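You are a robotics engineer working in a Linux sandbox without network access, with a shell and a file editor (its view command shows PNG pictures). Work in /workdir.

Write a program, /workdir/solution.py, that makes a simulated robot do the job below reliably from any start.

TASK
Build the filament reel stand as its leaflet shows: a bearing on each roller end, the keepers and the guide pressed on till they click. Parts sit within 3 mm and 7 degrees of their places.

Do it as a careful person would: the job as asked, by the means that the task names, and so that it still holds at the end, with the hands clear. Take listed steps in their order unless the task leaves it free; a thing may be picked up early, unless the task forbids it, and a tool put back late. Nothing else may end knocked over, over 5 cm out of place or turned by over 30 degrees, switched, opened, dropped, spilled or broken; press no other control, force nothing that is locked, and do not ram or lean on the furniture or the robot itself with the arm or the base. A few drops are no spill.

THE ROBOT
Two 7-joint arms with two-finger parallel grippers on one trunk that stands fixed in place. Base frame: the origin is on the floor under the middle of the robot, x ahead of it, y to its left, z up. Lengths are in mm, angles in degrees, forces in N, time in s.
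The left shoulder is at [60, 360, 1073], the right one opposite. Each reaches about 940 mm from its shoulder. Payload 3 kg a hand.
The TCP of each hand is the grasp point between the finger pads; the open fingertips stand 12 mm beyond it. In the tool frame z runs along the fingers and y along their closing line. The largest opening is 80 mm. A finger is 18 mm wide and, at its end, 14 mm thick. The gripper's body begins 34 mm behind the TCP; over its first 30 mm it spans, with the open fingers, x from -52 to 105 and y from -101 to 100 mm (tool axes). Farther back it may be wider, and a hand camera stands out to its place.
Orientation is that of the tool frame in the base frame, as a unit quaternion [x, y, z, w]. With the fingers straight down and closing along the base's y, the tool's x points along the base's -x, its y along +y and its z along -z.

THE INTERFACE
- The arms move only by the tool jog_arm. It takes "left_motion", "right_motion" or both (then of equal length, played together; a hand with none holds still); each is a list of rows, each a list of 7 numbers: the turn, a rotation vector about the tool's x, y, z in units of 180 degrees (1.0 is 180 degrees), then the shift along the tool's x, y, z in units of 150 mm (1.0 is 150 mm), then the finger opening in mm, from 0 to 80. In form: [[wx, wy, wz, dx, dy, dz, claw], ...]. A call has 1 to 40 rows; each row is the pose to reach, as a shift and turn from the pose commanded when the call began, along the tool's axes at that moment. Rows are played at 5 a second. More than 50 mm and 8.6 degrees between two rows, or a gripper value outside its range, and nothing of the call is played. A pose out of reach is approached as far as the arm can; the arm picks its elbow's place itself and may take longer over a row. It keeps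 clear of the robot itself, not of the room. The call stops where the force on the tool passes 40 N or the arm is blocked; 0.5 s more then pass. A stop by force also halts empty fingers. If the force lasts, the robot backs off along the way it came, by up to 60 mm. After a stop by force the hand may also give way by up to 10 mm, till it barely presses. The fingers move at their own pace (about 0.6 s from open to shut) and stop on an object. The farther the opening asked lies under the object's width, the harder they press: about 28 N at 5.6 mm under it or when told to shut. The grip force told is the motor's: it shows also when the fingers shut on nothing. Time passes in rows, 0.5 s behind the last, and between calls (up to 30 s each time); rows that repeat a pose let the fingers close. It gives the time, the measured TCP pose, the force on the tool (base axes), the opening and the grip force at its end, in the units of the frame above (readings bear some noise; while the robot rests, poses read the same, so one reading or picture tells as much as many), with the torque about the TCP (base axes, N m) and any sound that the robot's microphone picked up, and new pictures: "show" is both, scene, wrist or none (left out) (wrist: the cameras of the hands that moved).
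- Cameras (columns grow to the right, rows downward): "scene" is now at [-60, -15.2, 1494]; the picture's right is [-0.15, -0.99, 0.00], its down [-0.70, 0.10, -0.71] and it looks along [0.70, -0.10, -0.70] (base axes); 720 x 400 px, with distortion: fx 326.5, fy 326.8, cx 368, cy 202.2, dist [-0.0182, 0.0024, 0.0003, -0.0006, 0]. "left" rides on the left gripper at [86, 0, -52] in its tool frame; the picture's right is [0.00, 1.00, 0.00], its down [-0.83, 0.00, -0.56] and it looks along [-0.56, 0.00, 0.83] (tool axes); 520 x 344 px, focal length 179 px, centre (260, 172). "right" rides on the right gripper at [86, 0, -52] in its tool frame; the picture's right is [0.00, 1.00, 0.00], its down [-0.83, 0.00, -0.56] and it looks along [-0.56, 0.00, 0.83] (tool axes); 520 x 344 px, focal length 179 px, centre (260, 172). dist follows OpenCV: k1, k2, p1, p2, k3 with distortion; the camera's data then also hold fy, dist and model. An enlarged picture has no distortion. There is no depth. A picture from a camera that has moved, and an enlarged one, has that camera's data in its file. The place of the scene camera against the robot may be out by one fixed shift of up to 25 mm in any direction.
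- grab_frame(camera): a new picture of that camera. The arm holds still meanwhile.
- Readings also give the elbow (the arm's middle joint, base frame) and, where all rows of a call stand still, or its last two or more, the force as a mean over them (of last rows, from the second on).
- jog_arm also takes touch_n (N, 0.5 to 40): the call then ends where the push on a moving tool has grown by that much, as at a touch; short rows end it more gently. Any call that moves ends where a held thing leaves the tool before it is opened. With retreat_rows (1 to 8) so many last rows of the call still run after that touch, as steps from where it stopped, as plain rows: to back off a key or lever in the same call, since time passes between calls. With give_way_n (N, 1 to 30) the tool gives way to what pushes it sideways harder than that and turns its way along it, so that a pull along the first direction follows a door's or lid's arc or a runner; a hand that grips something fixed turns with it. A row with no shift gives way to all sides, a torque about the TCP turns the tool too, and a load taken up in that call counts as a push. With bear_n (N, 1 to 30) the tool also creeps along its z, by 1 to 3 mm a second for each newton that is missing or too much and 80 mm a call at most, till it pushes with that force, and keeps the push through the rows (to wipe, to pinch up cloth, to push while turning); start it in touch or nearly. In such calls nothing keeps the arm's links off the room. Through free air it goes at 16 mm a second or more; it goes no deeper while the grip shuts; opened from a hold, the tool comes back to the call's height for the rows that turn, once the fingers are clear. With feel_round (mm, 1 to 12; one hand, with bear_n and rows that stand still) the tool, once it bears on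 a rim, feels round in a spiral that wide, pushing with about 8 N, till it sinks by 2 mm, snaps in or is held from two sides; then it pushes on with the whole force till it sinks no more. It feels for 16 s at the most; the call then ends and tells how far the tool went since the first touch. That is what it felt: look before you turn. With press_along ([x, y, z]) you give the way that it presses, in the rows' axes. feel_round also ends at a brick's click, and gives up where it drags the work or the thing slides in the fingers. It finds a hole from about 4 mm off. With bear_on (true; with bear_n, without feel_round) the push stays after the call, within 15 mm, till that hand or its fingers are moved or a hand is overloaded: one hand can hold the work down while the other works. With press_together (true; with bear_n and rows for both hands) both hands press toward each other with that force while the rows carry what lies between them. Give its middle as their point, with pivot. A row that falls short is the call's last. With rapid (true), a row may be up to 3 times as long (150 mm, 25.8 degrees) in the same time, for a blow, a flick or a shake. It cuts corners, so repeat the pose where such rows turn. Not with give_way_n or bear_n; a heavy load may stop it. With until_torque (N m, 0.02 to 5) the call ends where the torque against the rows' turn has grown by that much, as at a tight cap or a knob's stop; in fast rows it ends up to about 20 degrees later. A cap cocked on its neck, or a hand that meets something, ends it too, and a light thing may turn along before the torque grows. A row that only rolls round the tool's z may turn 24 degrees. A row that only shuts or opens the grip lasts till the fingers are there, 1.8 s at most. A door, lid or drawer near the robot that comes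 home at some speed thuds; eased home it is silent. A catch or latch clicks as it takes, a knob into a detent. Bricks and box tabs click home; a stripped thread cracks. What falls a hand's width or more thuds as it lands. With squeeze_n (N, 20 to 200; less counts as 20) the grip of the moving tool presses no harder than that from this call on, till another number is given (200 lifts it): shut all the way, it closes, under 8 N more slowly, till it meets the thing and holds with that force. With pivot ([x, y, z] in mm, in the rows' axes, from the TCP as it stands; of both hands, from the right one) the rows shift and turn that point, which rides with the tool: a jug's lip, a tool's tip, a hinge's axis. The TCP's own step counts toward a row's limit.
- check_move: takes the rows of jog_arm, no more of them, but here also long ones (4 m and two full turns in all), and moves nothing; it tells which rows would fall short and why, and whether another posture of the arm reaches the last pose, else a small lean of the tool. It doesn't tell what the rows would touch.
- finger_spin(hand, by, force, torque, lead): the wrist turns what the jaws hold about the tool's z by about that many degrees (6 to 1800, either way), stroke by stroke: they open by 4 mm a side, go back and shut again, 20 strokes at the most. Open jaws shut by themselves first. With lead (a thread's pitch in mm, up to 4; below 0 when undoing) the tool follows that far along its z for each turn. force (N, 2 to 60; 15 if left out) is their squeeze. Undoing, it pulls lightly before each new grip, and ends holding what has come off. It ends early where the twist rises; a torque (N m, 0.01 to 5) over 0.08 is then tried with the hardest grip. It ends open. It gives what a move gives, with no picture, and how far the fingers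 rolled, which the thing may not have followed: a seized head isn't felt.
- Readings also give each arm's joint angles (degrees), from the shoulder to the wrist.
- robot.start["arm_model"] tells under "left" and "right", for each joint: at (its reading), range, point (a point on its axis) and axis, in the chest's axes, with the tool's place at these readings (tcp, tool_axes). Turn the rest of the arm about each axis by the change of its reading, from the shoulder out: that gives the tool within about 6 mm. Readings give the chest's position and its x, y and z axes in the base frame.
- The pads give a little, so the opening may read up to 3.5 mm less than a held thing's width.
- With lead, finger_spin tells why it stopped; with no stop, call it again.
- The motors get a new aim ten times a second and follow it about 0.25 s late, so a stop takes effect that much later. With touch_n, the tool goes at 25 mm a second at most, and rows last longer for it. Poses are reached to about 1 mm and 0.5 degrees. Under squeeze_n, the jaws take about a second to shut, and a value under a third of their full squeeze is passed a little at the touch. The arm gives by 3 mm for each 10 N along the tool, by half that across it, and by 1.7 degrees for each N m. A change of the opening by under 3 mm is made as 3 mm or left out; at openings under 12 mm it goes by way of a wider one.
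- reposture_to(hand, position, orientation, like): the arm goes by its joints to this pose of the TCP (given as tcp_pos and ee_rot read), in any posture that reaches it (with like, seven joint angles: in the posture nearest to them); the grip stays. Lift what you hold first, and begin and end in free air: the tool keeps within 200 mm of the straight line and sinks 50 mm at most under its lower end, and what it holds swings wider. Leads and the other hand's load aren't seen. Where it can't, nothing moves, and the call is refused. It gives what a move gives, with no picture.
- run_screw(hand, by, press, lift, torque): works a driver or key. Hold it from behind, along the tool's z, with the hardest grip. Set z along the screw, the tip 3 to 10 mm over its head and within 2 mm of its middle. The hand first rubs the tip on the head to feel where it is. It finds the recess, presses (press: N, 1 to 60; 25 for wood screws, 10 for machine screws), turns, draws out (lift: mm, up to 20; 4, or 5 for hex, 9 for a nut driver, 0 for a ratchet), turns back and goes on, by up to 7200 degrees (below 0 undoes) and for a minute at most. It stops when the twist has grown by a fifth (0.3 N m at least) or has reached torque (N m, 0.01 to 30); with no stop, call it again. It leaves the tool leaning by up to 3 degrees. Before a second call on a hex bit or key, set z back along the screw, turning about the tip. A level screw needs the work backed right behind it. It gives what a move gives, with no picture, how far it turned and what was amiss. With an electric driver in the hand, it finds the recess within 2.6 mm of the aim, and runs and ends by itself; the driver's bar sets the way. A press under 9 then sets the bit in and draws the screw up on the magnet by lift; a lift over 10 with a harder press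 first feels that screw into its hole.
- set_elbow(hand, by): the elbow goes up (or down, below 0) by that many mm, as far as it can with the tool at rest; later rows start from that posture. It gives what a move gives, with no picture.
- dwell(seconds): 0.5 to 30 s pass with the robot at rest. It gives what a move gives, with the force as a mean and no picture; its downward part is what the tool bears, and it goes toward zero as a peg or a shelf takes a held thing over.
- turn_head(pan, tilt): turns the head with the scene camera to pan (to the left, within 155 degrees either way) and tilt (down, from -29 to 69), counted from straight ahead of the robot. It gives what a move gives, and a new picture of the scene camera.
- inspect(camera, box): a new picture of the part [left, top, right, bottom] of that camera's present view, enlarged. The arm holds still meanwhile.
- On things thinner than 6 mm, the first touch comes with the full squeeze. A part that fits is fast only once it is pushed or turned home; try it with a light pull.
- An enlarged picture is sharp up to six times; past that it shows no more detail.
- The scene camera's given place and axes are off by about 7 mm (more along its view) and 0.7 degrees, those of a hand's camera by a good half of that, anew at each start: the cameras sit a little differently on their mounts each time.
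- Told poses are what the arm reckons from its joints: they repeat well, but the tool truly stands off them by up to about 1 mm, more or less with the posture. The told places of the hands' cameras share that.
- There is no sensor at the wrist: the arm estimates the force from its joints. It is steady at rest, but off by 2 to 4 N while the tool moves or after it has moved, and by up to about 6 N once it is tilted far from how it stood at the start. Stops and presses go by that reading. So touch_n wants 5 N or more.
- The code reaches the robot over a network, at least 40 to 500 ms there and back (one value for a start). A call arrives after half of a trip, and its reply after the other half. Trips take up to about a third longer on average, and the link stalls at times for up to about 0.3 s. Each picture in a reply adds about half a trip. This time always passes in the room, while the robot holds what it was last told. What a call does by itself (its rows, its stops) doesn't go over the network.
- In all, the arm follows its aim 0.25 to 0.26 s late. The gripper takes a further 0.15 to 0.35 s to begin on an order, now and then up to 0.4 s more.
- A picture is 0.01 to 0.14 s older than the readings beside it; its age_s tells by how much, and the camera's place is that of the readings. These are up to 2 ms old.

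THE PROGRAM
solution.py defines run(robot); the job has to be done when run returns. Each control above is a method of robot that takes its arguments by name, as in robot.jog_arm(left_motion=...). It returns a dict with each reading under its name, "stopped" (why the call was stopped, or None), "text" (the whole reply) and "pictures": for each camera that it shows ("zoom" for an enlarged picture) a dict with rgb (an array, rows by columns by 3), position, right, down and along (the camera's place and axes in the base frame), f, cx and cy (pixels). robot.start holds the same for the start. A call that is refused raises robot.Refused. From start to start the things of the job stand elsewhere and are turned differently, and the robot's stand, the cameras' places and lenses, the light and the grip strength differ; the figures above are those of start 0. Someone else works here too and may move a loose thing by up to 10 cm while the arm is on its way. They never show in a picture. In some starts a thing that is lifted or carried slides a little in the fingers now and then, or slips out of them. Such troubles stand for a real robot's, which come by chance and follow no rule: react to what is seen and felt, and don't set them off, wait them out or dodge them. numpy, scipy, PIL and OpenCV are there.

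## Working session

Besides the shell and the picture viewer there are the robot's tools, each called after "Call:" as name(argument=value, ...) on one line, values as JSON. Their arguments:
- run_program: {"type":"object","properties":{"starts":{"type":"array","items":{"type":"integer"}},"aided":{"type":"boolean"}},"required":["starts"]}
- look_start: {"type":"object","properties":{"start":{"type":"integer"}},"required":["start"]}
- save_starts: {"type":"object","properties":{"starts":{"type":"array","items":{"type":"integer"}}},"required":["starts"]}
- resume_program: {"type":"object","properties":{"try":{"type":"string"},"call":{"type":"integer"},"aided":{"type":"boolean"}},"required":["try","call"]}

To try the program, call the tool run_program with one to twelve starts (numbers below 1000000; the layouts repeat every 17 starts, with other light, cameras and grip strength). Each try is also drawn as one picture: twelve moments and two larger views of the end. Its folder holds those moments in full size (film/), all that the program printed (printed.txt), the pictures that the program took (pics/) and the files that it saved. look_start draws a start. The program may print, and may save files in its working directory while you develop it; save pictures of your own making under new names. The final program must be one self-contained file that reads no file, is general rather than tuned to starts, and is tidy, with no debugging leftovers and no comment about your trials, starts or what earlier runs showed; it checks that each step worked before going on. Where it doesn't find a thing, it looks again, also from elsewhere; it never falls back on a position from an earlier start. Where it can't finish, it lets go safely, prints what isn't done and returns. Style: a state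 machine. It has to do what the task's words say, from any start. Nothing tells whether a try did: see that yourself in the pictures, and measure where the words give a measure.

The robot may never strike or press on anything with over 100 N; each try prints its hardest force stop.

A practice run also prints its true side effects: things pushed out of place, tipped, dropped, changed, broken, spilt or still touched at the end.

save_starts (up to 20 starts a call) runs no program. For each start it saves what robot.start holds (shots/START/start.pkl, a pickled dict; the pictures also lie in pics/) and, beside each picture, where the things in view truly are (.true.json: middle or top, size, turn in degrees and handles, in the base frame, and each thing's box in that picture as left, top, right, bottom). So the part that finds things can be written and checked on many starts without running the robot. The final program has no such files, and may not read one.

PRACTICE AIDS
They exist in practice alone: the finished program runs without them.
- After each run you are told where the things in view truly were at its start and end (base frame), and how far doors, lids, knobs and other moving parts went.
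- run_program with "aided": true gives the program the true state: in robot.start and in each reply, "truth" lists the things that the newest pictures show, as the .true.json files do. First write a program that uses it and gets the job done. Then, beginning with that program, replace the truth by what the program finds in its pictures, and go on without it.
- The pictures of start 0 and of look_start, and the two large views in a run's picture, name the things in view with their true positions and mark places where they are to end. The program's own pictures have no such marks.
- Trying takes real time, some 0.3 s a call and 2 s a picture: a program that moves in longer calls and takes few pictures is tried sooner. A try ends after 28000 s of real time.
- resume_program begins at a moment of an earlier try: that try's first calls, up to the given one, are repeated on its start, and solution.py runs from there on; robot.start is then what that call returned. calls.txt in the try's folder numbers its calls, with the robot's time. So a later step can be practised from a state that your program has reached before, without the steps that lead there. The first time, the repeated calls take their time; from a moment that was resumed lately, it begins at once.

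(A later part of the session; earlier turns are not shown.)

```bash
cd /workdir && cat src/f_hand.py src/g_room.py
```

```text
# ---------------------------------------------------------------- one hand with its camera

class Setback(Exception):
    """Something did not go as planned."""


PALM = [((-22, -103, -55), (22, 103, -34)), ((-28, -103, -160), (28, 103, -55)),
        ((-45, -45, -160), (45, 45, -100)), ((-53, -20, -86), (-22, 20, -37)),
        ((28, -13, -92), (100, 13, -70)), ((79, -14, -75), (106, 14, -47))]
FINGER = [((-8.8, 0, -6), (8.8, 15, 12)), ((-10, 8, -16), (10, 22, -6)),
          ((-11, 13, -34), (11, 28, -16))]
FINGER_EDGES = np.array([
    [(7.52, 2, 10.5), (7.52, 11, 10.6)], [(8.69, 9.39, 8), (8.7, 9.37, -4.9)],
    [(8.6, 14.27, 8), (8.55, 14.38, -4.5)], [(8.71, 0.6, -5.52), (8.71, 7.5, -5.52)],
    [(-8.7, 1.5, -5.6), (-8.7, 7, -5.6)], [(8.65, 15.52, -5.61), (9.89, 23.65, -19.72)],
    [(-9.21, 8.22, -6.34), (-9.99, 13.32, -15.14)], [(8, 7.98, -5.94), (-8, 7.98, -5.94)],
    [(8.78, 8.3, -6.46), (9.98, 16.23, -20.32)]])


def both_fingers(pairs, opening):
    """Pairs of points on one finger, as they lie on both fingers at this opening."""
    one = np.array(pairs, float) + (0, opening / 2, 0)
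    return np.vstack([one, one * (1, -1, 1)])


def finger_boxes(opening):
    return np.sort(both_fingers(FINGER, opening), axis=1)


def camera_pose(picture):
    return pose_from([picture["right"], picture["down"], picture["along"]], picture["position"])


@dataclass
class Load:
    """A thing in the fingers; hold is its pose in the tool's frame."""
    thing: "Thing"
    grasp: Grasp
    hold: np.ndarray


class Hand:
    """Moves one arm. aim is where the tool is sent, pose is where it is measured."""

    def __init__(self, robot, side):
        start = robot.start
        self.robot, self.side = robot, side
        self.chain = Chain(start["arm_model"][side],
                           pose_from(start["chest axes"], start["chest position"]))
        self.load = None
        self.clicked = self.calibrated = False
        self.offset, self.sightings = np.zeros(3), 0
        self.read(start)
        self.aim, self.opening = self.pose, min(self.width, 80.0)
        picture = start["pictures"][side]
        self.mount = self.told_mount = inverse(self.pose) @ camera_pose(picture)
        self.lens = View(picture, np.eye(4))

    def read(self, reply):
        def own(name):
            return reply[f"{self.side}_{name}"]

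        axes = Rotation.from_quat(own("ee_rot")).as_matrix().T
        self.measure(pose_from(axes, own("tcp_pos") + self.offset))
        self.joints, self.width = np.array(own("joint angles")), own("opening")
        self.stopped, self.sighted = reply.get("stopped"), False
        self.clicked |= any(text.startswith("heard") and ("snap" in text or "click" in text)
                            for text in reply.get("text", "").splitlines())

    def measure(self, pose):
        self.pose = pose
        if self.load:
            self.load.thing.pose = pose @ self.load.hold

    def play(self, poses, **options):
        """Goes through these poses; tells whether a touch ended the move."""
        for first in range(0, len(poses), 40):
            batch = poses[first:first + 40]
            moves = inverse(self.aim) @ np.array(batch)
            rows = [np.r_[turn_of(move) / 180, place_of(move) / 150, self.opening].tolist()
                    for move in moves]
            self.read(self.robot.jog_arm(**{f"{self.side}_motion": rows}, **options))
            self.arrive(batch[-1], may_stop=bool(options))
            if self.stopped:
                return True
        return False

    def arrive(self, target, may_stop=False):
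        self.aim = self.pose if self.stopped else target
        if self.load and self.width < self.opening + 1.5:
            self.load.thing.lost, name, self.load = True, self.load.thing.kind.name, None
            raise Setback(f"the {name} left the {self.side} hand")
        if self.stopped and not may_stop:
            raise Setback(self.stopped)

    def go(self, target, pace=25.0, **options):
        return self.play(line(self.aim, target, pace), **options)

    def through(self, *stops, pace=25.0):
        self.play([pose for a, b in zip([self.aim, *stops], stops) if max(apart(a, b)) > 0.01
                   for pose in line(a, b, pace)])

    def back_off(self, offset, pace):
        """Leaves a contact, after which the aim has to be measured anew."""
        self.go(shift(*offset) @ self.aim, pace)
        self.aim, self.sightings = self.pose, 0

    def press(self, force):
        self.aim = self.pose
        self.play([self.aim] * 6, bear_n=force, give_way_n=4,
                  press_along=(-UP @ self.pose[:3, :3]).tolist())
        self.aim = self.pose

    def grip(self, opening):
        if opening > self.width:
            self.load = None
        if opening != self.opening:
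            self.opening = float(opening)
            self.play([self.aim])

    def swing(self, target, joints):
        """Goes by the joints, in stages, to this posture; tells whether the robot found a way."""
        count = int(np.abs(joints - self.joints)[:6].max() / 65) + 1
        stages = np.linspace(self.joints, joints, count + 1)[1:]
        for stage, pose in zip(stages, [self.chain.forward(j)[0] for j in stages[:-1]] + [target]):
            try:
                self.read(self.robot.reposture_to(
                    hand=self.side, position=(place_of(pose) - self.offset).tolist(),
                    orientation=Rotation.from_matrix(pose[:3, :3]).as_quat().tolist(),
                    like=stage.tolist()))
            except self.robot.Refused:
                note("refused", place_of(self.pose), place_of(pose), self.joints, stage)
                return False
            self.sightings = 0
            self.arrive(pose)
        return True

    def look(self, points, margin=6.0):
        """An enlarged view of these points, with a margin in pixels of the whole picture."""
        eye, whole = self.pose @ self.mount, self.lens.size
        pixels = np.clip(self.lens.pixels(apply(inverse(eye), points)), 0, whole)
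        share = np.clip(((np.ptp(pixels, axis=0) + 2 * margin) / whole).max(), 1 / 6, 1)
        corner = (pixels.min(0) + pixels.max(0) - share * whole) / 2
        corner = np.clip(corner, 0, (1 - share) * whole)
        return self.picture(corner, corner + share * whole)

    def overview(self):
        return self.picture((0, 0), self.lens.size)

    def picture(self, corner, far_corner):
        """Takes a view. Its camera's place tells the tool's pose better than the readings do."""
        box = np.r_[corner, far_corner].round().astype(int).tolist()
        picture = self.robot.inspect(camera=self.side, box=box)["pictures"]["zoom"]
        pose = camera_pose(picture) @ inverse(self.told_mount)
        if not self.sighted:
            self.sighted, self.sightings = True, min(self.sightings + 1, 5)
            self.offset = self.offset + (place_of(pose) - place_of(self.pose)) / self.sightings
            self.aim = shift(*(place_of(pose) - place_of(self.aim)) / self.sightings) @ self.aim
        self.measure(pose)
        boxes = [*finger_boxes(self.width + 1) + [(-0.7, 0, -0.7), (0.7, 0, 0)],
                 ((-24, -103, -50), (24, 103, -33))]
        gripper = Shape([face for low, high in boxes for face in block(*zip(low, high))])
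        return View(picture, pose @ self.mount, [(gripper, pose)])

    def calibrate(self):
        """Finds where the camera really sits, from how it sees the open fingers."""
        self.grip(80)
        sights = []
        for edges in np.split(both_fingers(FINGER_EDGES, self.width), 2):
            view = self.look(apply(self.pose, edges[:5].reshape(-1, 3)), margin=22)
            view.pose, view.eye, view.covers = self.mount, place_of(self.mount), []
            sights.append((view, Wires(edges)))
        fit = Fit(sights, np.eye(4), (4.5, 4.5, 4.5, 0.5, 0.5, 0.5), effort=30000)
        note("calibrate", fit)
        if fit.score > 0.65:
            self.mount, self.calibrated = inverse(fit.pose) @ self.mount, True


# ---------------------------------------------------------------- what stands on the table

@dataclass(eq=False)
class Thing:
    """A part or a board. A fitted part also has its seat, in the base's frame."""
    kind: Kind
    pose: np.ndarray
    seat: np.ndarray = None
    lost: bool = False

    @property
    def solid(self):
        return self.kind.shape, self.pose

    @property
    def cloud(self):
        return apply(self.pose, self.kind.shape.cloud)

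    @property
    def corners(self):
        return apply(self.pose, self.kind.shape.corners)

    @property
    def middle(self):
        return apply(self.pose, self.kind.shape.middle)


def level_match(own, seen):
    """The level pose that best lays the points own (x, y) on seen, and the worst miss."""
    own, seen = np.array(own) @ (1, 1j), np.array(seen) @ (1, 1j)
    angle = np.angle(np.vdot(own - own.mean(), seen - seen.mean()))
    offsets = seen - own * np.exp(1j * angle)
    pose = shift(offsets.mean().real, offsets.mean().imag, TABLE) @ turn(z=np.degrees(angle))
    return pose, np.abs(offsets - offsets.mean()).max()


class Room:
    """The things found so far, the table's edges, and all else as a cloud of clutter."""

    MAP = np.dstack([*np.mgrid[440:1120:5, -760:520:5], np.full((136, 256), TABLE)])
    LEAFLET_LEAN = 0.32
    LEFT_END = 380

    def __init__(self, view):
        """Takes the surroundings from an overview of the table."""
        self.things, self.last_seen, self.failures = [], {}, collections.Counter()
        x, y = self.MAP[:, 0, 0], self.MAP[0, :, 1]
        seen = view.frames(self.MAP) & ~view.read(view.silhouette(view.covers, 4), self.MAP)
        rows, columns = (x > 570) & (x < 850), np.abs(y + 100) < 350
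        self.wood = np.median(view.read(view.tints, self.MAP[seen & np.outer(rows, columns)]), 0)
        wooden = seen & view.read(view.painted("wood", self.wood), self.MAP)
        wooden = blobs(grown(grown(wooden, -1), 1), 0)[0]
        self.front = np.median(x[wooden.argmax(0)][columns])
        self.right = np.median(y[wooden.argmax(1)][rows])
        broad = grown(grown(~wooden, -9), 9) & np.outer(x > 800, y > self.right + 20)
        paper = grown(seen & broad & view.read(view.painted("plain", self.wood), self.MAP), -1)
        paper[-1] = True
        feet = x[paper.argmax(0)] - 8
        self.back = (feet + 0.4 * np.abs(y - y[:, None])).min(1)
        self.clutter = np.vstack([level(np.c_[self.back + self.LEAFLET_LEAN * z, y][::2], TABLE + z)
                                  for z in range(0, 280, 10)])

    def on_table(self, points, margin=0.0):
        x, y = points[..., 0], points[..., 1]
        back = np.interp(y, self.MAP[0, :, 1], self.back)
        inside = (x > self.front + margin) & (x < back - margin) & (y > self.right + margin)
        return inside & (y < self.LEFT_END)

    def of_kind(self, kind):
        return [thing for thing in self.things if thing.kind is kind]

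    def loose(self, kind):
        return [thing for thing in self.of_kind(kind) if thing.seat is None]

    def others(self, thing):
        return [other for other in self.things if other is not thing]

    def missing(self):
        return [kind for kind, count in COUNTS.items() if len(self.of_kind(kind)) < count]

    def forget(self, thing):
        self.things, self.last_seen[thing.kind] = self.others(thing), thing.pose

    def adopt(self, thing):
        """Takes in a part that was found. One that clicks counts as fitted only by its click."""
        if thing.kind is BASE:
            thing.seat = turn()
        elif not thing.kind.clicks:
            for seat, twin in itertools.product(self.free_seats(thing.kind), thing.kind.twins):
                distance, angle = apart(self.base.pose @ seat, thing.pose @ twin)
                if distance < 2.8 and angle < (10 if thing.kind.is_round else 6):
                    thing.seat = seat
        self.things.append(thing)

    @property
    def base(self):
        return self.of_kind(BASE)[0]

    @property
    def stand(self):
        return [thing for thing in self.things if thing.seat is not None]

    def move_stand(self, pose):
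        for thing in self.stand:
            thing.pose = pose @ thing.seat

    def next_step(self):
        """The first kind of part that is not yet all fitted, and its free seats."""
        for kind, seats in STEPS:
            free = [seat for seat in seats if not any(t.seat is seat for t in self.things)]
            if free:
                return kind, free
        return None, []

    def free_seats(self, kind):
        due, seats = self.next_step()
        return seats if kind is due and self.stand else []

    def covers(self, things):
        """What may hide these things."""
        return [other.solid for other in self.things if other.kind.colour and other not in things
                and length(other.middle - things[0].middle) < 220]

    def place_boards(self):
        """Tells where the wooden boards lie from the parts that they carry."""
        for board, perches in PERCHES.items():
            carried = {kind: [t.pose[:2, 3] for t in self.loose(kind)
                              if abs(t.pose[2, 3] - TABLE - kind.perch) < 4] for kind in perches}
            seen = sum(carried.values(), [])
            if len(seen) < min(5, sum(map(len, perches.values()))):
                continue
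            orders = [itertools.permutations(perches[kind], len(carried[kind])) for kind in perches]
            matches = [level_match(sum(order, ()), seen) for order in itertools.product(*orders)]
            pose, miss = min(matches, key=lambda match: match[1])
            if miss < 10:
                self.things = [t for t in self.things if t.kind is not board] + [Thing(board, pose)]
```

```bash
cd /workdir && cat src/h_find.py
```

```text
# ---------------------------------------------------------------- finding the parts

def postures(kind, turns):
    """The part in these turns, at all headings that look different."""
    for lying in turns:
        for yaw in np.arange(0, 360, 7.5 if length(kind.size) > 100 else 22.5):
            pose = turn(z=yaw) @ lying
            if yaw and (kind.is_round and lying[2, 2] > 0.9
                        or any(np.allclose(pose, lying @ twin) for twin in kind.twins)):
                break
            yield pose


def usual_postures(kind):
    return [shift(z=TABLE + kind.perch) @ pose if kind.perch else kind.lying(pose)
            for pose in postures(kind, kind.stances[:1])]


def any_postures(kind):
    return [kind.lying(pose, TABLE + floor) for floor in (0, 10, 22, 42)
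            for pose in postures(kind, kind.stances[:1] + kind.tumbles)]


@functools.cache
def lookalikes(kind):
    """The turns of a part that leave its bulk about where it was."""
    cloud, found = kind.shape.cloud, [turn()]
    about, tree = shift(*cloud.mean(0)), cKDTree(cloud)
    for step in Rotation.create_group("O").as_rotvec(degrees=True)[:0 if kind.is_round else None]:
        flip = about @ turn(*step) @ inverse(about)
        if (tree.query(apply(flip, cloud))[0].mean() < 3.2
                and all(apart(flip, known @ twin)[1] > 1 for known in found for twin in kind.twins)):
            found.append(flip)
    return found


def guesses(kind, views, masks, tried):
    """The few poses in which a part lies best within the masks and along the pictures' edges."""
    softs = [cv2.blur(mask.astype(np.float32), (5, 5)) for mask in masks]
    inside = views[0].hull(views[0].grid[masks[0]])
    pitch = max(2, int(np.sqrt(inside.sum() * len(views) / 450)))
    pixels = views[0].grid[::pitch, ::pitch][inside[::pitch, ::pitch]]
    filled = []
    for posture in tried:
        middle = apply(posture, kind.shape.middle)
        offsets = views[0].on_level(pixels, middle[2]) - middle
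        skins = offsets[:, None] + apply(posture, kind.shape.skin)
        fills = np.mean([view.read(soft, skins).mean(1) for view, soft in zip(views, softs)], 0)
        best = np.argsort(-fills)[:60]
        filled.append((fills[best], offsets[best], posture))
    rated = []
    for fills, offsets, posture in sorted(filled, key=lambda entry: -entry[0][0])[:40 * len(views)]:
        poses = np.array([shift(*offset) @ posture for offset in offsets])
        outlines = [Outline(view, kind.shape, poses[0], (), 50) for view in views]
        if fills[0] > 0.4 and all(outline.pixel_length > 30 for outline in outlines):
            merits = fills - 0.7 * np.mean([o.misfits(poses, 2 * pitch + 4) for o in outlines], 0)
            rated.append((merits.max(), poses[merits.argmax()]))
    return [pose for _, pose in sorted(rated, key=lambda pair: -pair[0])[:8]]


def flat_spread(doubt, twist):
    """The spread of a thing that keeps its height and its level."""
    return doubt, doubt, 0.1, 0.1, 0.1, twist


def unexplained(room, view, colour):
    """The pixels of this colour on the table that belong to no known part."""
    known = [thing.solid for thing in room.things
             if thing.kind.colour == colour or thing.kind.colour and colour == "plain"]
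    mask = view.painted(colour, room.wood) & ~view.silhouette(known + view.covers, view.focal / 90)
    if colour == "plain":
        mask &= ~grown(view.painted("blue", room.wood), 2)
    height = TABLE if colour == "plain" else TABLE + 15
    return mask & room.on_table(view.on_level(view.grid, height), 4)


def patches(room, overview, colour, near):
    """The unexplained patches of a colour, as pixels; large ones and those near a place first."""
    found = [overview.grid[patch]
             for patch in blobs(grown(unexplained(room, overview, colour), 1), 20)]
    return sorted(found, key=lambda pixels: length(
        overview.on_level(pixels.mean(0), TABLE)[:2] - near[:2]) - len(pixels) / 3)


def spot(room, kind, views, points, hints=()):
    """The part of this kind that lies among these points, or None.

    One view finds a part that stands as usual; two find it however it lies.
    """
    masks = [unexplained(room, view, kind.colour)
             & grown(view.hull(view.pixels(points)), view.focal / 70) for view in views]
    masks, place = [grown(grown(mask, -1), 1) for mask in masks], points.mean(0)
    paints = [grown(view.painted(kind.colour, room.wood), 1) for view in views]
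    covers = room.covers([Thing(kind, shift(*place))])
    area = masks[0].sum() * (length(place - views[0].eye) / views[0].focal) ** 2
    tried = usual_postures(kind) if len(views) == 1 else any_postures(kind)
    starts = list(hints)
    if area > 0.5 * np.prod(np.sort(kind.size)[::2]):
        starts += guesses(kind, views, masks, tried)

    def rated(guess):
        if len(views) == 1:
            spread, frame, effort = flat_spread(3, 450 / length(kind.size)), None, 1500
        else:
            arms = np.hypot(np.roll(kind.size, 1), np.roll(kind.size, 2))
            spread, effort = (2.5, 2.5, 2.5, *np.clip(300 / arms, 4, 12)), 6000
            frame = guess @ shift(*kind.shape.middle)
        fit = Fit([(view, kind.shape) for view in views], guess, spread, frame, covers, effort)
        thing, skin = Thing(kind, fit.pose), apply(fit.pose, kind.shape.skin)
        fill = np.concatenate([view.read(paint, skin[view.shows(skin, covers)])
                               for view, paint in zip(views, paints)] + [[0, 0]]).mean()
        share = np.mean([view.silhouette([thing.solid])[mask].sum() / (mask.sum() + 200)
                         for view, mask in zip(views, masks)])
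        fits_in = thing.cloud[:, 2].min() > TABLE - 5 and all(
            length(other.middle - thing.middle) > 6 for other in room.of_kind(kind))
        note("~spot " + kind.name, fit, fill, share)
        return (fit.score + 0.5 * (fill + share)) * (fits_in and fill > 0.5), fit.score, thing

    ratings = [rated(guess) for guess in starts]
    if ratings and len(views) > 1:
        best = max(ratings, key=lambda rating: rating[0])[2]
        ratings += [rated(best.pose @ flip) for flip in lookalikes(kind)]
    total, score, thing = max(ratings, key=lambda rating: rating[0], default=(0, 0, None))
    note("spot " + kind.name, total, score, *([thing.middle, thing.pose[2, :3]] if thing else []))
    return thing if score > 0.5 and total > 1.2 else None


def settle(thing):
    """Takes a part that lies all but flat on one of its sides to lie quite flat."""
    up = max([*thing.pose[:3, :3].T, *-thing.pose[:3, :3].T], key=lambda axis: axis[2])
    about = shift(*thing.middle)
    flat = about @ turn(*np.degrees(np.cross(up, UP))) @ inverse(about) @ thing.pose
    if length(apply(flat, thing.kind.shape.cloud) - thing.cloud).max() < 1.4:
        thing.pose = flat


def search(room, hand, overview):
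    """Looks closely at the unexplained patches of an overview for parts that stand as usual."""
    for colour in ("blue", "orange", "plain"):
        for pixels in patches(room, overview, colour, WORKPLACE)[:16]:
            kinds = [kind for kind in room.missing() if kind.colour == colour]
            if not kinds:
                break
            points = overview.on_level(pixels, TABLE)
            view = hand.look(points)
            for kind in kinds:
                while kind in room.missing() and (thing := spot(room, kind, [view], points)):
                    room.adopt(thing)
    room.place_boards()


def leads(room, overview, kind):
    """Where a missing part may be, as sets of points: on unexplained patches, or in its seats."""
    near = place_of(room.last_seen.get(kind, shift(*WORKPLACE)))
    found = [np.vstack([overview.on_level(pixels, TABLE + z) for z in (0, 30)])
             for pixels in patches(room, overview, kind.colour, near)[:5]]
    seats = [Thing(kind, room.base.pose @ seat) for seat in room.free_seats(kind)]
    return found[:1] + [s.cloud for s in seats if length((s.middle - near)[:2]) < 60] + found[1:]


def forget_moved(room, overview):
    """Drops the loose parts that the overview does not show where they were."""
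    for thing in [thing for thing in room.things if thing.lost]:
        room.forget(thing)
    for thing in [thing for thing in room.things if thing.kind.colour and thing.seat is None]:
        skin = apply(thing.pose, thing.kind.shape.skin)
        skin = skin[overview.shows(skin, room.covers([thing]))]
        painted = grown(overview.painted(thing.kind.colour, room.wood), 2)
        if len(skin) > 15 and overview.read(painted, skin).mean() < 0.75:
            note("forgets " + thing.kind.name, overview.read(painted, skin).mean())
            room.forget(thing)


def locate(room, hand, thing):
    """Corrects the pose of a loose part from close by; tells whether it is still there."""
    kind, covers, about = thing.kind, room.covers([thing]), shift(*thing.middle)
    view = hand.look(thing.corners, margin=14)
    spread = flat_spread(3, 250 / length(np.ptp(thing.corners, axis=0)[:2]).clip(38))
    poses = [thing.pose @ flip for flip in lookalikes(kind)]
    fit = max((Fit([(view, kind.shape)], pose, spread, about, covers, 5000)
               for pose in poses if np.allclose(pose[2, :3], thing.pose[2, :3], atol=0.03)),
              key=lambda fit: fit.merit)
    note("locate " + kind.name, fit)
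    thing.lost = fit.merit < 0.5
    thing.pose = thing.pose if thing.lost else fit.pose
    return not thing.lost


def fit_stand(room, views, parts, doubt, centre):
    """The base's pose as these parts of the stand show it near the centre, or None."""
    shape = Group([(part.kind.shape, part.seat) for part in parts])
    fit = Fit([(view, shape) for view in views], levelled(room.base.pose, TABLE),
              (doubt, doubt, 0.35, 0.15, 0.15, doubt / 2.5), shift(*centre), room.covers(parts),
              1500 * int(doubt))
    note("stand", fit)
    return fit.pose if fit.merit > 0.42 else None


def locate_stand(room, hand, view=None):
    """Finds the stand again; tells whether it is about where it was."""
    before, centre = room.base.pose, room.base.middle
    pose = fit_stand(room, [view or hand.look(room.base.corners, 14)], room.stand, 4, centre)
    if pose is None:
        rough = fit_stand(room, [hand.overview()], room.stand, 40, centre)
        if rough is not None:
            room.move_stand(rough)
            view = hand.look(room.base.corners, 14)
            pose = fit_stand(room, [view], room.stand, 4, room.base.middle)
    room.move_stand(before if pose is None else pose)
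    room.base.lost = pose is None and len(room.stand) == 1
    return pose is not None and max(apart(before, pose)) < 8


def fit_load(room, hand, view):
    """Corrects how the held part sits between the fingers."""
    load = hand.load
    if load.grasp.by_corner:
        shape, frame = SEAL, load.thing.pose
        spreads = [(2, 2, 0.01, 0.01, 0.01, 0.01)]
    else:
        shape, frame = load.thing.kind.shape, hand.pose
        spreads = [(1, 0.3, 0.7, 0.2, 1.2, 0.2), (5, 0.3, 4, 0.3, 12, 0.3), (3, 1, 3, 8, 4, 8)]
        if load.grasp.on_edges:
            spreads[0] = (1, 0.4, 0.8, 3, 1.2, 3)
    best = None
    for spread in spreads:
        if not best or best.merit < 0.7:
            fit = Fit([(view, shape)], load.thing.pose, spread, frame, room.covers([load.thing]))
            best = fit if not best or fit.merit > best.merit + 0.05 else best
    note("load " + load.thing.kind.name, best)
    if best.merit < 0.42:
        raise Setback(f"the {load.thing.kind.name} is not seen in the fingers")
    load.hold, load.thing.pose = inverse(hand.pose) @ best.pose, best.pose


def confirm_seat(room, hand, thing, seat):
    """Looks whether a part sits in this seat, and records what it sees."""
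    kind, rest = thing.kind, [part for part in room.stand if part is not thing]
    thing.pose = room.base.pose @ seat
    view = hand.look(thing.corners, margin=3000 / length(thing.middle - place_of(hand.pose @ hand.mount)))
    base = fit_stand(room, [view], rest, 3, thing.middle)
    goal = thing.pose if base is None else base @ seat
    fit = Fit([(view, kind.shape)], goal, (0.6, 0.6, 0.4, 1, 1, 1), None, room.covers([thing]), 2000)
    if fit.score < 0.55:
        wide = Fit([(view, kind.shape)], goal, (3, 3, 4, 6, 6, 4), None, room.covers([thing]))
        fit = wide if wide.merit > max(0.55, fit.merit + 0.15) else fit
    note("sits " + kind.name, fit)
    distance, angle = apart(goal, fit.pose)
    thing.lost = fit.score < 0.42
    sits = not thing.lost and distance < 2.8 and angle < 6
    thing.seat, thing.pose = (seat, thing.pose) if sits else (None, fit.pose)
    return bool(sits)
```

```bash
cd /workdir && cat src/i_plan.py
```

```text
# ---------------------------------------------------------------- planning grasps and paths

CRUISE = TABLE + 80
SPARE_OPENING = 11


def box_gaps(points, boxes):
    """The distance from each point to each (low, high) box."""
    outside = np.abs(points[:, None] - np.mean(boxes, 1)) - np.ptp(boxes, axis=1) / 2
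    return length(np.maximum(outside, 0))


@functools.cache
def spares_palm(kind, grasp):
    return box_gaps(apply(inverse(grasp.pose), kind.shape.cloud), PALM).min() > 1


class Obstacles:
    """Some things and the fixed surroundings. Gaps to them are told less a safety margin."""

    def __init__(self, room, things):
        self.wall = room.right - 12
        self.points = np.vstack([room.clutter] + [thing.cloud for thing in things])
        self.tree = cKDTree(self.points, balanced_tree=False)

    def gap(self, points, radius=0.0):
        nearest = self.tree.query(points, distance_upper_bound=radius + 40)[0].min()
        return min(nearest, points[:, 1].min() - self.wall, points[:, 2].min() - TABLE) - radius

    def hand_gap(self, tool, opening):
        boxes = np.vstack([finger_boxes(opening), PALM])
        margins = np.r_[[1.0] * 6, [3.5] * len(PALM)]
        middles, halves = boxes.mean(1), np.ptp(boxes, axis=1) / 2
        lowest = (apply(tool, middles) - halves @ np.abs(tool[:3, :3]).T).min(0)
        gap = min(lowest[1] - self.wall - 5, 4 * (lowest[2] - TABLE - 0.8), 30)
        if gap < 0:
            return gap
        local = apply(inverse(tool), self.points)
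        local = local[(np.abs(local - (26, 0, -74)) < (110, 133, 116)).all(1)]
        return (box_gaps(local, boxes) - margins).min(initial=gap)

    def arm_gap(self, chain, joints):
        tool, points, axes = chain.forward(joints)
        balls = [points[i] + side * axes[i] for i in (3, 5) for side in (-65, 0, 65)]
        balls += [(points[3] + points[5]) / 2, apply(tool, (0, 0, -205))]
        return self.gap(np.array(balls), 68)


@dataclass
class Reach:
    """A way to have the tool on a part: at the part's pose @ twin @ tip @ grip."""
    twin: np.ndarray
    tip: np.ndarray
    grip: np.ndarray
    joints: np.ndarray
    cost: float

    def tool(self, pose):
        return pose @ self.twin @ self.tip @ self.grip


@dataclass
class Plan:
    """A part goes to its seat or to a spot on the table, or it drags the stand along a path."""
    hand: Hand
    thing: Thing
    grasp: Grasp
    pick: Reach
    place: Reach = None
    seat: np.ndarray = None
    spot: np.ndarray = None
    path: list = None

    @property
    def cost(self):
        cost = self.grasp.cost + self.pick.cost
        if self.place:
            cost += self.place.cost + np.abs(self.place.joints - self.pick.joints)[:6].max() / 120
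        return cost


def posture_for(hand, tool, obstacles):
    """The easiest joints for a pose of the tool, and their cost."""
    best = None, np.inf
    for swivel in (0, -25, 25, -50, 50):
        if abs(swivel) / 50 >= best[1]:
            break
        joints = hand.chain.solve(tool, swivel)
        slack = hand.chain.slack(joints)
        if slack > 5 and (gap := obstacles.arm_gap(hand.chain, joints)) > 0:
            cost = abs(swivel) / 50 + max(0, 16 - slack) / 4 + max(0, 25 - gap) / 10
            best = min(best, (joints, cost), key=lambda option: option[1])
    return best


def lowest_finger(tool):
    return apply(tool, [(-8.8, 0, 12), (8.8, 0, 12)])[:, 2].min()


def best_reach(hand, obstacles, kind, pose, grasp, grip, tips=(turn(),), offsets=((0, 0, 0),),
               spare=0.0):
    """The easiest way to a part at this pose that is free at all the offsets, or None."""
    options, best = [], None
    for twin, tip in itertools.product(kind.twins, tips):
        part = pose @ twin @ tip
        rise = np.clip(TABLE + 2.5 - lowest_finger(part @ grip), 0, 11)
        tool = shift(z=rise) @ part @ grip
        if tool[2, 2] < -0.3 and abs(tool[2, 1]) < (0.1 if grasp.by_corner else 0.45):
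            cost = 7 * abs(tool[2, 1]) + angle_between(tool[:3, 2], -UP) / 30
            cost += 0 if tip is tips[0] else 0.7
            options.append((cost, twin, tip, inverse(part) @ tool, tool))
    for cost, twin, tip, raised, tool in sorted(options, key=lambda option: option[0]):
        if best and cost > best.cost - 0.2:
            break
        gap = min(obstacles.hand_gap(shift(*offset) @ tool, grasp.width + SPARE_OPENING)
                  for offset in offsets) - spare
        cost += max(0, 5 - gap) / 3
        if gap > 0 and not (best and cost > best.cost):
            joints, strain = posture_for(hand, tool, obstacles)
            if cost + strain < (best.cost if best else np.inf):
                best = Reach(twin, tip, raised, joints, cost + strain)
    return best


def picks(room, hands, things, seating=True):
    """All ways to pick up one of these things, the easiest first."""
    plans = []
    for thing in things:
        obstacles = Obstacles(room, [other for other in room.things if other is not thing])
        for hand, grasp in itertools.product(hands, thing.kind.grasps):
            if (grasp.seats or not seating) and spares_palm(thing.kind, grasp):
                pick = best_reach(hand, obstacles, thing.kind, thing.pose, grasp, grasp.pose,
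                                  thing.kind.tips)
                plans += [Plan(hand, thing, grasp, pick)] if pick else []
    return sorted(plans, key=lambda plan: plan.cost)


def placing(plan, obstacles, pose, spare=0.0):
    """How the plan's hand brings its part to this pose. A bearing goes in along its axis."""
    kind = plan.thing.kind
    offsets = [out * pose[:3, 2] for out in ((9, 27) if kind is BEARING else (0,))]
    return best_reach(plan.hand, obstacles, kind, pose, plan.grasp, plan.pick.grip,
                      offsets=offsets, spare=spare)


def plan_seating(room, options, seats):
    """The easiest way from one of these picks straight to a seat, for the most awkward part."""
    best = {}
    for thing in {plan.thing for plan in options}:
        obstacles = Obstacles(room, [other for other in room.things if other is not thing])
        for plan, seat in itertools.product([p for p in options if p.thing is thing], seats):
            if thing in best and plan.cost > best[thing].cost:
                break
            place = placing(plan, obstacles, room.base.pose @ seat)
            whole = replace(plan, place=place, seat=seat)
            if place and whole.cost <= best.get(thing, whole).cost:
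                best[thing] = whole
    choose = max if options and options[0].thing.kind is CHEEK else min
    return choose(best.values(), key=lambda plan: plan.cost, default=None)


def plan_set_down(room, options, preference, serves=lambda pose: True):
    """A way to stand one of the picked parts on the free spot that the preference rates lowest."""
    spots = Room.MAP[::5, ::5].reshape(-1, 3)
    for plan in options[:12]:
        kind = plan.thing.kind
        obstacles = Obstacles(room, [other for other in room.things if other is not plan.thing])
        flat = cKDTree(obstacles.points[:, :2])
        poses = [shift(*spot[:2], 8) @ turn(z=yaw) @ kind.lying(kind.rests[0])
                 for spot in sorted(spots[room.on_table(spots, 30)], key=preference)
                 for yaw in range(0, 360, 45)]
        free = (pose for pose in poses
                if room.on_table(outline := apply(pose, kind.shape.cloud[::8]), 15).all()
                and flat.query(outline[:, :2], distance_upper_bound=30)[0].min() > 28)
        for pose in itertools.islice(free, 120):
            place = placing(plan, obstacles, pose)
            if place and place.cost < 5 and serves(shift(z=-8) @ pose):
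                return replace(plan, place=place, spot=pose)
    return None


def sliding_paths(start, end):
    """Level paths in short steps: straight there, shifting first, and turning first."""
    step = step_between(start, end)
    for corners in ([], [nudged(start, step * (1, 1, 1, 0, 0, 0))],
                    [nudged(start, step * (0, 0, 0, 1, 1, 1))]):
        stops = [start, *corners, end]
        yield [pose for a, b in zip(stops, stops[1:]) for pose in line(a, b, 8, 4)]


def plan_drag(room, hands, options, seats):
    """A way to slide the stand to where as many of the seats as can be are in reach."""
    start, others = room.base.pose, [thing for thing in room.things if thing not in room.stand]
    around, own = Obstacles(room, others), Obstacles(room, room.stand)
    flat = cKDTree(around.points[:, :2])
    rim = BASE.shape.cloud[BASE.shape.cloud[:, 2] < 3][::2]

    def clearance(pose):
        points = apply(pose, rim)
        gap = flat.query(points[:, :2], distance_upper_bound=20)[0].min()
        return gap if room.on_table(points, -10).all() else -1

    def served(pose):
        return sum(any(around.hand_gap(pose @ shift(*27 * out) @ tool, 40) > 4
                       and around.hand_gap(pose @ tool, 40) > 4
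                       and posture_for(hand, pose @ tool, around)[1] < 2
                       for hand, tool, out in ways) for ways in approaches)

    def follows(plan, path):
        joints, tool = plan.pick.joints, plan.pick.tool(plan.thing.seat)
        for pose in path[::-2][::-1]:
            joints = plan.hand.chain.follow(pose @ tool, joints)
            if (plan.hand.chain.slack(joints) < 8 or around.hand_gap(pose @ tool, 25) < 2
                    or around.arm_gap(plan.hand.chain, joints) < 5):
                return False
        return True

    distinct = list({(plan.hand, plan.grasp): plan for plan in options}.values())[:8]
    approaches = [[(plan.hand, tool, seat[:3, 2] * plan.grasp.by_corner)
                   for plan in distinct for twin in plan.thing.kind.twins
                   if abs((tool := seat @ twin @ plan.pick.grip)[2, 1]) < 0.1 and tool[2, 2] < 0
                   and own.hand_gap(start @ shift(*9 * seat[:3, 2] * plan.grasp.by_corner) @ tool,
                                    plan.grasp.width + SPARE_OPENING) > 0] for seat in seats]
    goals = [shift(x, y, start[2, 3]) @ turn(z=yaw) for x in range(610, 790, 22)
             for y in range(-330, 140, 18) for yaw in range(0, 360, 15)]
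    goals.sort(key=lambda goal: np.dot(apart(start, goal), (0.01, 0.006)) + 2 * abs(goal[1, 0])
               + length(place_of(goal) - WORKPLACE) / 100)
    handles = picks(room, hands, room.of_kind(CHEEK))[:30]
    least, best, most = min(7, clearance(start) - 1), None, 0
    for goal in goals:
        if most < len(seats) and clearance(goal) > 12 and (count := served(goal)) > most:
            paths = [path for path in sliding_paths(start, goal)
                     if min(map(clearance, path)) > least]
            for path, plan in itertools.product(paths, handles):
                if follows(plan, path):
                    best, most = replace(plan, path=path), count
                    break
    return best


def lifted(hand, tool, height=CRUISE, loaded=True):
    """The tool's pose, raised until the hand and its load are above this height."""
    points = [box_corners(*box) for box in np.vstack([finger_boxes(hand.opening), PALM])]
    if hand.load and loaded:
        points.append(apply(hand.load.hold, hand.load.thing.kind.shape.corners))
    return shift(z=max(0, height - apply(tool, np.vstack(points))[:, 2].min())) @ tool


def travel(room, hand, target, joints=None):
    """Brings the tool to cruising height above the target, clear of everything on the way."""
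    load, chain = hand.load, hand.chain
    obstacles = Obstacles(room, [t for t in room.things if not (load and t is load.thing)])
    if joints is None and (joints := posture_for(hand, target, obstacles)[0]) is None:
        raise Setback(f"the {hand.side} arm has no posture for its goal")

    def gap(joints):
        tool = chain.forward(joints)[0]
        gaps = [obstacles.hand_gap(tool, hand.opening), obstacles.arm_gap(chain, joints)]
        if load:
            gaps.append(obstacles.gap(apply(tool @ load.hold, load.thing.kind.shape.cloud[::3])))
        return min(gaps)

    ends, ways = [lifted(hand, hand.aim), lifted(hand, target)], []
    for rise, inward in ((0, 0), (35, 0), (50, 0.3), (90, 0.6), (130, 0.9)):
        vias = [shift(*inward * (WORKPLACE - (60, 0, 0) - place_of(end))[:2], rise) @ end
                for end in ends]
        first, last = chain.follow(vias[0], hand.joints), chain.follow(vias[1], joints)
        if first is not None and chain.slack(last) > 1:
            count = int(np.abs(last - first).max() / 5) + 5
            gaps = [gap(joints) for joints in np.linspace(first, last, count)]
            ways.append((min(gaps), vias, last))
            if min(gaps) > min(16, max(4, gaps[0] - 2), max(4, gaps[-1] - 2)):
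                break
    least, vias, last = max(ways, key=lambda way: way[0], default=(0, None, None))
    if least <= 0:
        raise Setback(f"the {hand.side} arm has no free way")
    hand.through(ends[0], vias[0])
    swept = np.abs(last - hand.joints)
    if swept.max() > 1.5:
        for joints in np.linspace(hand.joints, last, int(swept[:6].max() / 65) + 2)[1:-1]:
            hand.swing(chain.forward(joints)[0], joints)
        hand.swing(vias[1], last)
    hand.through(ends[1])
```

```bash
cd /workdir && cat src/j_work.py src/k_main.py
```

```text
# ---------------------------------------------------------------- handling the parts

FIRM_TOUCH = 11
LIGHT_TOUCH = 7
DITHERS = [(0, 0), (1, 0), (-1, 0), (0, 0), (0, 1), (0, -1), (0, 0), (2, 0), (-2, 0)]


def lower_onto(hand, tool):
    """Lowers the open fingers round a part."""
    if hand.aim[2, 3] > tool[2, 3] + 30:
        hand.through(shift(z=hand.aim[2, 3] - tool[2, 3]) @ tool, shift(z=26) @ tool)
    if hand.go(tool, 5, touch_n=FIRM_TOUCH):
        raise Setback("the fingers met something on their way down")


def close_on(hand, thing, grasp, hold, opening=0):
    hand.grip(opening)
    if abs(hand.width + 1 - grasp.width) > 2.3:
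        hand.play([hand.aim] * 3)
    note("closed", hand.width)
    if abs(hand.width + 1 - grasp.width) > 2.3:
        raise Setback(f"the fingers did not close well on the {thing.kind.name}")
    hand.load = Load(thing, grasp, hold)


def take_part(plan):
    hand, tool = plan.hand, plan.pick.tool(plan.thing.pose)
    hand.grip(plan.grasp.width + SPARE_OPENING + 25 * abs(tool[2, 1]))
    lower_onto(hand, tool)
    close_on(hand, plan.thing, plan.grasp, inverse(plan.pick.grip))


def take_bearing(room, plan):
    """Feels for the bearing's top, then pinches its upper rim with the corners of the pads."""
    hand, thing = plan.hand, plan.thing
    tool = plan.pick.tool(thing.pose)
    hand.opening = 0.0
    hand.go(shift(z=20) @ tool, 15)
    if not (hand.go(shift(z=6) @ tool, 4, touch_n=FIRM_TOUCH)
            or hand.go(shift(z=-3) @ tool, 1.1, touch_n=LIGHT_TOUCH)):
        thing.lost = True
        raise Setback("no bearing was felt")
    level_felt = hand.pose[2, 3] - hand.offset[2] - CORNER_BITE
    note("felt", level_felt - tool[2, 3])
    hand.back_off(7 * UP, 4)
    hand.grip(plan.grasp.width + SPARE_OPENING)
    locate(room, hand, thing)
    if thing not in room.things:
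        raise Setback("the bearing has moved")
    tool = plan.pick.tool(thing.pose)
    tool[2, 3] = level_felt + hand.offset[2]
    hand.go(tool, 3)
    for _ in range(3):
        excess = hand.pose[2, 3] - tool[2, 3]
        note("~excess", excess)
        if abs(excess) < 0.45:
            break
        hand.through(shift(z=3) @ hand.aim, shift(z=-excess / 2) @ hand.aim, pace=3)
    close_on(hand, thing, plan.grasp, inverse(plan.grasp.pose), plan.grasp.width - 5)
    hand.go(shift(z=12) @ hand.aim, 3)


def put_down(hand, tool):
    """Lowers the load until it stands, and lets it go."""
    tool = lifted(hand, shift(z=-14) @ tool, TABLE + 1.5, loaded=False)
    hand.go(shift(z=35) @ tool, 5, touch_n=FIRM_TOUCH) or hand.go(tool, 2.5, touch_n=LIGHT_TOUCH)
    let_go(hand)


def let_go(hand):
    hand.grip(min(80, hand.width + SPARE_OPENING))
    hand.back_off(45 * UP, 12)
    hand.grip(80)


def sight_seat(room, plan, far_view):
    """The pose that the held part is to get, as the parts that take it show it from close by."""
    hand, kind = plan.hand, plan.thing.kind
    goal = Thing(kind, room.base.pose @ plan.seat @ plan.place.twin)
    tool = goal.pose @ inverse(hand.load.hold)
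    aside = 0 if kind in (POST, GUIDE) else 22 * np.sign(tool[:3, 1] @ (room.base.middle - goal.middle))
    hand.go(shift(z=kind.entry + 13) @ tool @ shift(y=aside), 20)
    view = hand.look(np.vstack([goal.corners, plan.thing.corners]), margin=22)
    fit_load(room, hand, view)
    near = cKDTree(goal.cloud)
    takers = [part for part in room.stand if near.query(part.cloud)[0].min() < 4]
    base = fit_stand(room, [far_view, view], takers, 1.5, goal.middle)
    if base is None:
        base = fit_stand(room, [view], takers, 4, goal.middle)
    if base is None:
        raise Setback(f"the seat of the {kind.name} is not seen")
    return base @ plan.seat


def seat_from_above(room, plan, far_view):
    """Lines the held part up by sight, lowers it into its seat and presses it home."""
    hand, kind = plan.hand, plan.thing.kind
    for attempt, dither in enumerate(DITHERS):
        if attempt % 3 == 0:
            if attempt:
                hand.go(lifted(hand, hand.aim))
                far_view = hand.look(room.base.corners, 14)
                locate_stand(room, hand, far_view)
            goal = sight_seat(room, plan, far_view) @ shift(y=0.4 * (kind is KEEPER))
        tool = goal @ plan.place.twin @ inverse(hand.load.hold)
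        tool = shift(*apply(turn(z=heading(tool[:3, 1]) - 90), (*dither, 0))) @ tool
        hand.through(shift(z=kind.entry + 11) @ tool, shift(z=kind.entry + 4) @ tool, pace=10)
        hand.clicked = False
        hand.go(shift(z=-2.5) @ tool, 2, touch_n=LIGHT_TOUCH)
        note("touch", hand.pose[2, 3] - tool[2, 3])
        if hand.pose[2, 3] < tool[2, 3] + 3:
            break
        hand.back_off(5 * UP, 3)
    else:
        raise Setback(f"the {kind.name} does not go in")
    for _ in range(3 if kind.press else 0):
        hand.press(kind.press)
        note("pressed", hand.pose[2, 3] - tool[2, 3], hand.clicked)
        if hand.clicked or not kind.clicks:
            break
    if kind.clicks and not hand.clicked:
        raise Setback(f"the {kind.name} did not click")
    let_go(hand)


def sight_pin(room, plan, goal):
    """The bearing's goal, moved across its axis to where the roller's pin is seen, and the view."""
    hand = plan.hand
    view = hand.look(np.vstack([apply(goal, BEARING.shape.corners), plan.thing.corners]))
    fit_load(room, hand, view)
    fit = Fit([(view, PIN_TIP)], goal, flat_spread(1, 0.01), goal, [plan.thing.solid], 4000)
    note("pin", fit)
    return (fit.pose if fit.merit > 0.5 else None), view


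def is_on_pin(room, plan, goal):
    """Whether the pin fills the held bearing's bore, so that no blue of the cheek shows in it."""
    pin, view = sight_pin(room, plan, goal)
    bore = apply(plan.thing.pose, circles([3, 3.3, 3.6], 3.4).tails)
    blue = view.read(view.painted("blue", room.wood), bore).mean()
    note("miss", blue, *([] if pin is None else [place_of(inverse(pin) @ plan.thing.pose), place_of(inverse(goal) @ plan.thing.pose)]))
    return pin is not None and blue < 0.08 and length((inverse(pin) @ plan.thing.pose)[:2, 3]) < 1.4


def seat_bearing(room, plan):
    """Lines the bearing up with the roller's pin by sight, starts it on and pushes it flush."""
    hand = plan.hand

    def tool(out, up=0.5):
        return shift(z=up) @ goal @ shift(z=out) @ inverse(hold)

    for _ in range(6):
        goal, hold = room.base.pose @ plan.seat @ plan.place.twin, hand.load.hold
        for stops in ([(22, 30), (13, 16)], [(13,), (10.5,)]):
            hand.through(*[tool(*stop) for stop in stops], pace=12)
            pin, hold = sight_pin(room, plan, goal)[0], hand.load.hold
            goal = goal if pin is None else pin
        if pin is not None:
            hand.through(tool(12.5), tool(9), tool(2.2), pace=1.7)
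            if is_on_pin(room, plan, goal):
                break
        hand.go(tool(13), 3)
        hand.go(lifted(hand, tool(22)))
        locate_stand(room, hand)
    else:
        raise Setback("the bearing does not go onto its pin")
    hand.grip(30)
    hold = inverse(plan.grasp.pose)
    hand.go(tool(10), 4)
    hand.grip(0)
    hand.go(tool(CORNER_BITE - 1.4), 2, touch_n=FIRM_TOUCH)
    hand.back_off(10 * goal[:3, 2], 3)
    hand.opening = 60.0
    hand.go(tool(18, 35), 12)


def drag_stand(room, plan):
    """Slides the stand over the table by one of its cheeks."""
    hand = plan.hand
    take_part(plan)
    grip = inverse(room.base.pose) @ hand.aim
    path = [levelled(pose, room.base.pose[2, 3]) @ grip for pose in plan.path]
    hand.play(line(hand.aim, path[0], 8, 4) + path[1:], touch_n=20)
    hand.load = None
    room.move_stand(hand.pose @ inverse(grip))
    let_go(hand)


# ---------------------------------------------------------------- the job, as a state machine

PARKS = {"left": shift(450, 470, 1020) @ DOWN, "right": shift(430, -340, 1060) @ DOWN}
LOOKOUTS = [("right", shift(620, -190, 1040) @ DOWN),
            ("left", shift(630, 50, 1000) @ DOWN),
            ("right", shift(700, -330, 980) @ turn(z=90) @ DOWN),
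            ("right", shift(690, -150, 990) @ turn(z=170) @ DOWN),
            ("left", shift(680, 120, 980) @ turn(z=-90) @ DOWN)]
MOST_SETBACKS = 5
MOST_PLANS = 30


class Job:
    """Each state is a method that returns the next state."""

    def __init__(self, robot):
        self.troubles = Setback, robot.Refused
        self.hands = {side: Hand(robot, side) for side in ("right", "left")}
        self.room = self.plan = None
        self.setbacks = self.plans = 0

    def run(self):
        state = self.start
        while state:
            try:
                note("== " + state.__name__, self)
                state = state()
            except self.troubles as trouble:
                print("Setback:", trouble)
                self.setbacks += 1
                state = self.recover if self.setbacks < MOST_SETBACKS else self.finish

    def bring(self, hand, target, joints=None):
        """Parks the other hand, and brings this one above the target."""
        for side, other in self.hands.items():
            if other is not hand and max(apart(other.aim, PARKS[side])) > 5:
                travel(self.room, other, PARKS[side])
        travel(self.room, hand, target, joints)
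        if not hand.load:
            hand.grip(80)
            if not hand.calibrated:
                hand.calibrate()

    def start(self):
        for side, target in (("left", PARKS["left"]), LOOKOUTS[0]):
            hand = self.hands[side]
            hand.swing(target, hand.chain.solve(target))
            hand.calibrate()
        self.room = Room(hand.overview())
        return self.survey

    def survey(self):
        """Looks over the table, from one place after another while a part is missing."""
        room = self.room
        for side, target in LOOKOUTS:
            hand = self.hands[side]
            self.bring(hand, target)
            overview = hand.overview()
            if room.stand:
                locate_stand(room, hand)
            forget_moved(room, overview)
            search(room, hand, overview)
            kind, seats = room.next_step()
            for seat in seats:
                if room.stand and kind in room.missing():
                    thing = Thing(kind, seat)
                    room.things += [thing] * confirm_seat(room, hand, thing, seat)
            if not room.missing():
                break
        return self.choose

    def choose(self):
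        """Plans the leaflet's next step, or a move that makes it possible."""
        room, hands = self.room, list(self.hands.values())
        kind, seats = room.next_step()
        self.plans += 1
        if kind is None or self.plans > MOST_PLANS:
            return self.finish
        if not room.stand or not room.loose(kind):
            raise Setback(f"no {kind.name if room.stand else 'base'} is found")
        options = picks(room, hands, room.loose(kind))
        self.plan = plan_seating(room, options, seats)
        if not self.plan and options and kind in (ROLLER, BEARING):
            self.plan = plan_drag(room, hands, options, seats)
        if not self.plan:
            self.plan = plan_set_down(room, picks(room, hands, room.loose(kind), seating=False),
                                      lambda spot: length(spot - WORKPLACE))
        if not self.plan:
            raise Setback(f"there is no way to fit a {kind.name}")
        return self.drag if self.plan.path else self.take

    def drag(self):
        plan = self.plan
        self.bring(plan.hand, plan.pick.tool(plan.thing.pose), plan.pick.joints)
        if not locate_stand(self.room, plan.hand):
            return self.survey
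        drag_stand(self.room, plan)
        return self.choose if locate_stand(self.room, plan.hand) else self.survey

    def take(self):
        room, plan, expected = self.room, self.plan, self.plan.thing.pose
        self.bring(plan.hand, plan.pick.tool(expected), plan.pick.joints)
        locate(room, plan.hand, plan.thing)
        if plan.thing not in room.things:
            return self.survey if plan.thing.kind in room.missing() else self.choose
        distance, angle = apart(expected, plan.thing.pose)
        if distance > 8 or angle > 12:
            return self.choose
        if plan.grasp.by_corner:
            take_bearing(room, plan)
        else:
            take_part(plan)
        return self.set_down if plan.seat is None else self.fit

    def set_down(self):
        plan = self.plan
        self.bring(plan.hand, plan.place.tool(plan.spot), plan.place.joints)
        put_down(plan.hand, plan.place.tool(plan.spot))
        plan.thing.pose = shift(z=-8) @ plan.spot
        locate(self.room, plan.hand, plan.thing)
        return self.survey

    def fit(self):
        room, plan = self.room, self.plan
        hand, thing, goal = plan.hand, plan.thing, room.base.pose @ plan.seat
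        approach = goal @ shift(z=22) if thing.kind is BEARING else goal
        self.bring(hand, plan.place.tool(approach), plan.place.joints)
        view = hand.look(np.vstack([thing.corners, room.base.corners]), margin=12)
        fit_load(room, hand, view)
        if not locate_stand(room, hand, view):
            raise Setback("the stand is not where it was")
        if thing.kind is BEARING:
            seat_bearing(room, plan)
        else:
            seat_from_above(room, plan, view)
        if not confirm_seat(room, hand, thing, plan.seat):
            raise Setback(f"the {thing.kind.name} does not sit in its place")
        return self.choose

    def recover(self):
        """Gets the hands clear, with what they hold set down, and looks at everything anew."""
        if not self.room:
            return self.start
        for hand in self.hands.values():
            if hand.load:
                hand.back_off(place_of(lifted(hand, hand.aim)) - place_of(hand.aim), 10)
                held = Plan(hand, hand.load.thing, hand.load.grasp,
                            Reach(turn(), turn(), inverse(hand.load.hold), hand.joints, 0.0))
                self.plan = plan_set_down(self.room, [held], lambda spot: length(spot - WORKPLACE))
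                return self.set_down if self.plan else self.finish
            if hand.aim[2, 3] < CRUISE:
                let_go(hand)
        return self.survey

    def finish(self):
        for side, hand in self.hands.items():
            try:
                if hand.aim[2, 3] < CRUISE - 20:
                    let_go(hand)
                travel(self.room, hand, PARKS[side])
            except self.troubles as trouble:
                print("Could not park:", trouble)
        kind, seats = self.room.next_step()
        print(f"Not done: {kind.name}" if kind else "The stand is built.")


def run(robot):
    Job(robot).run()
```

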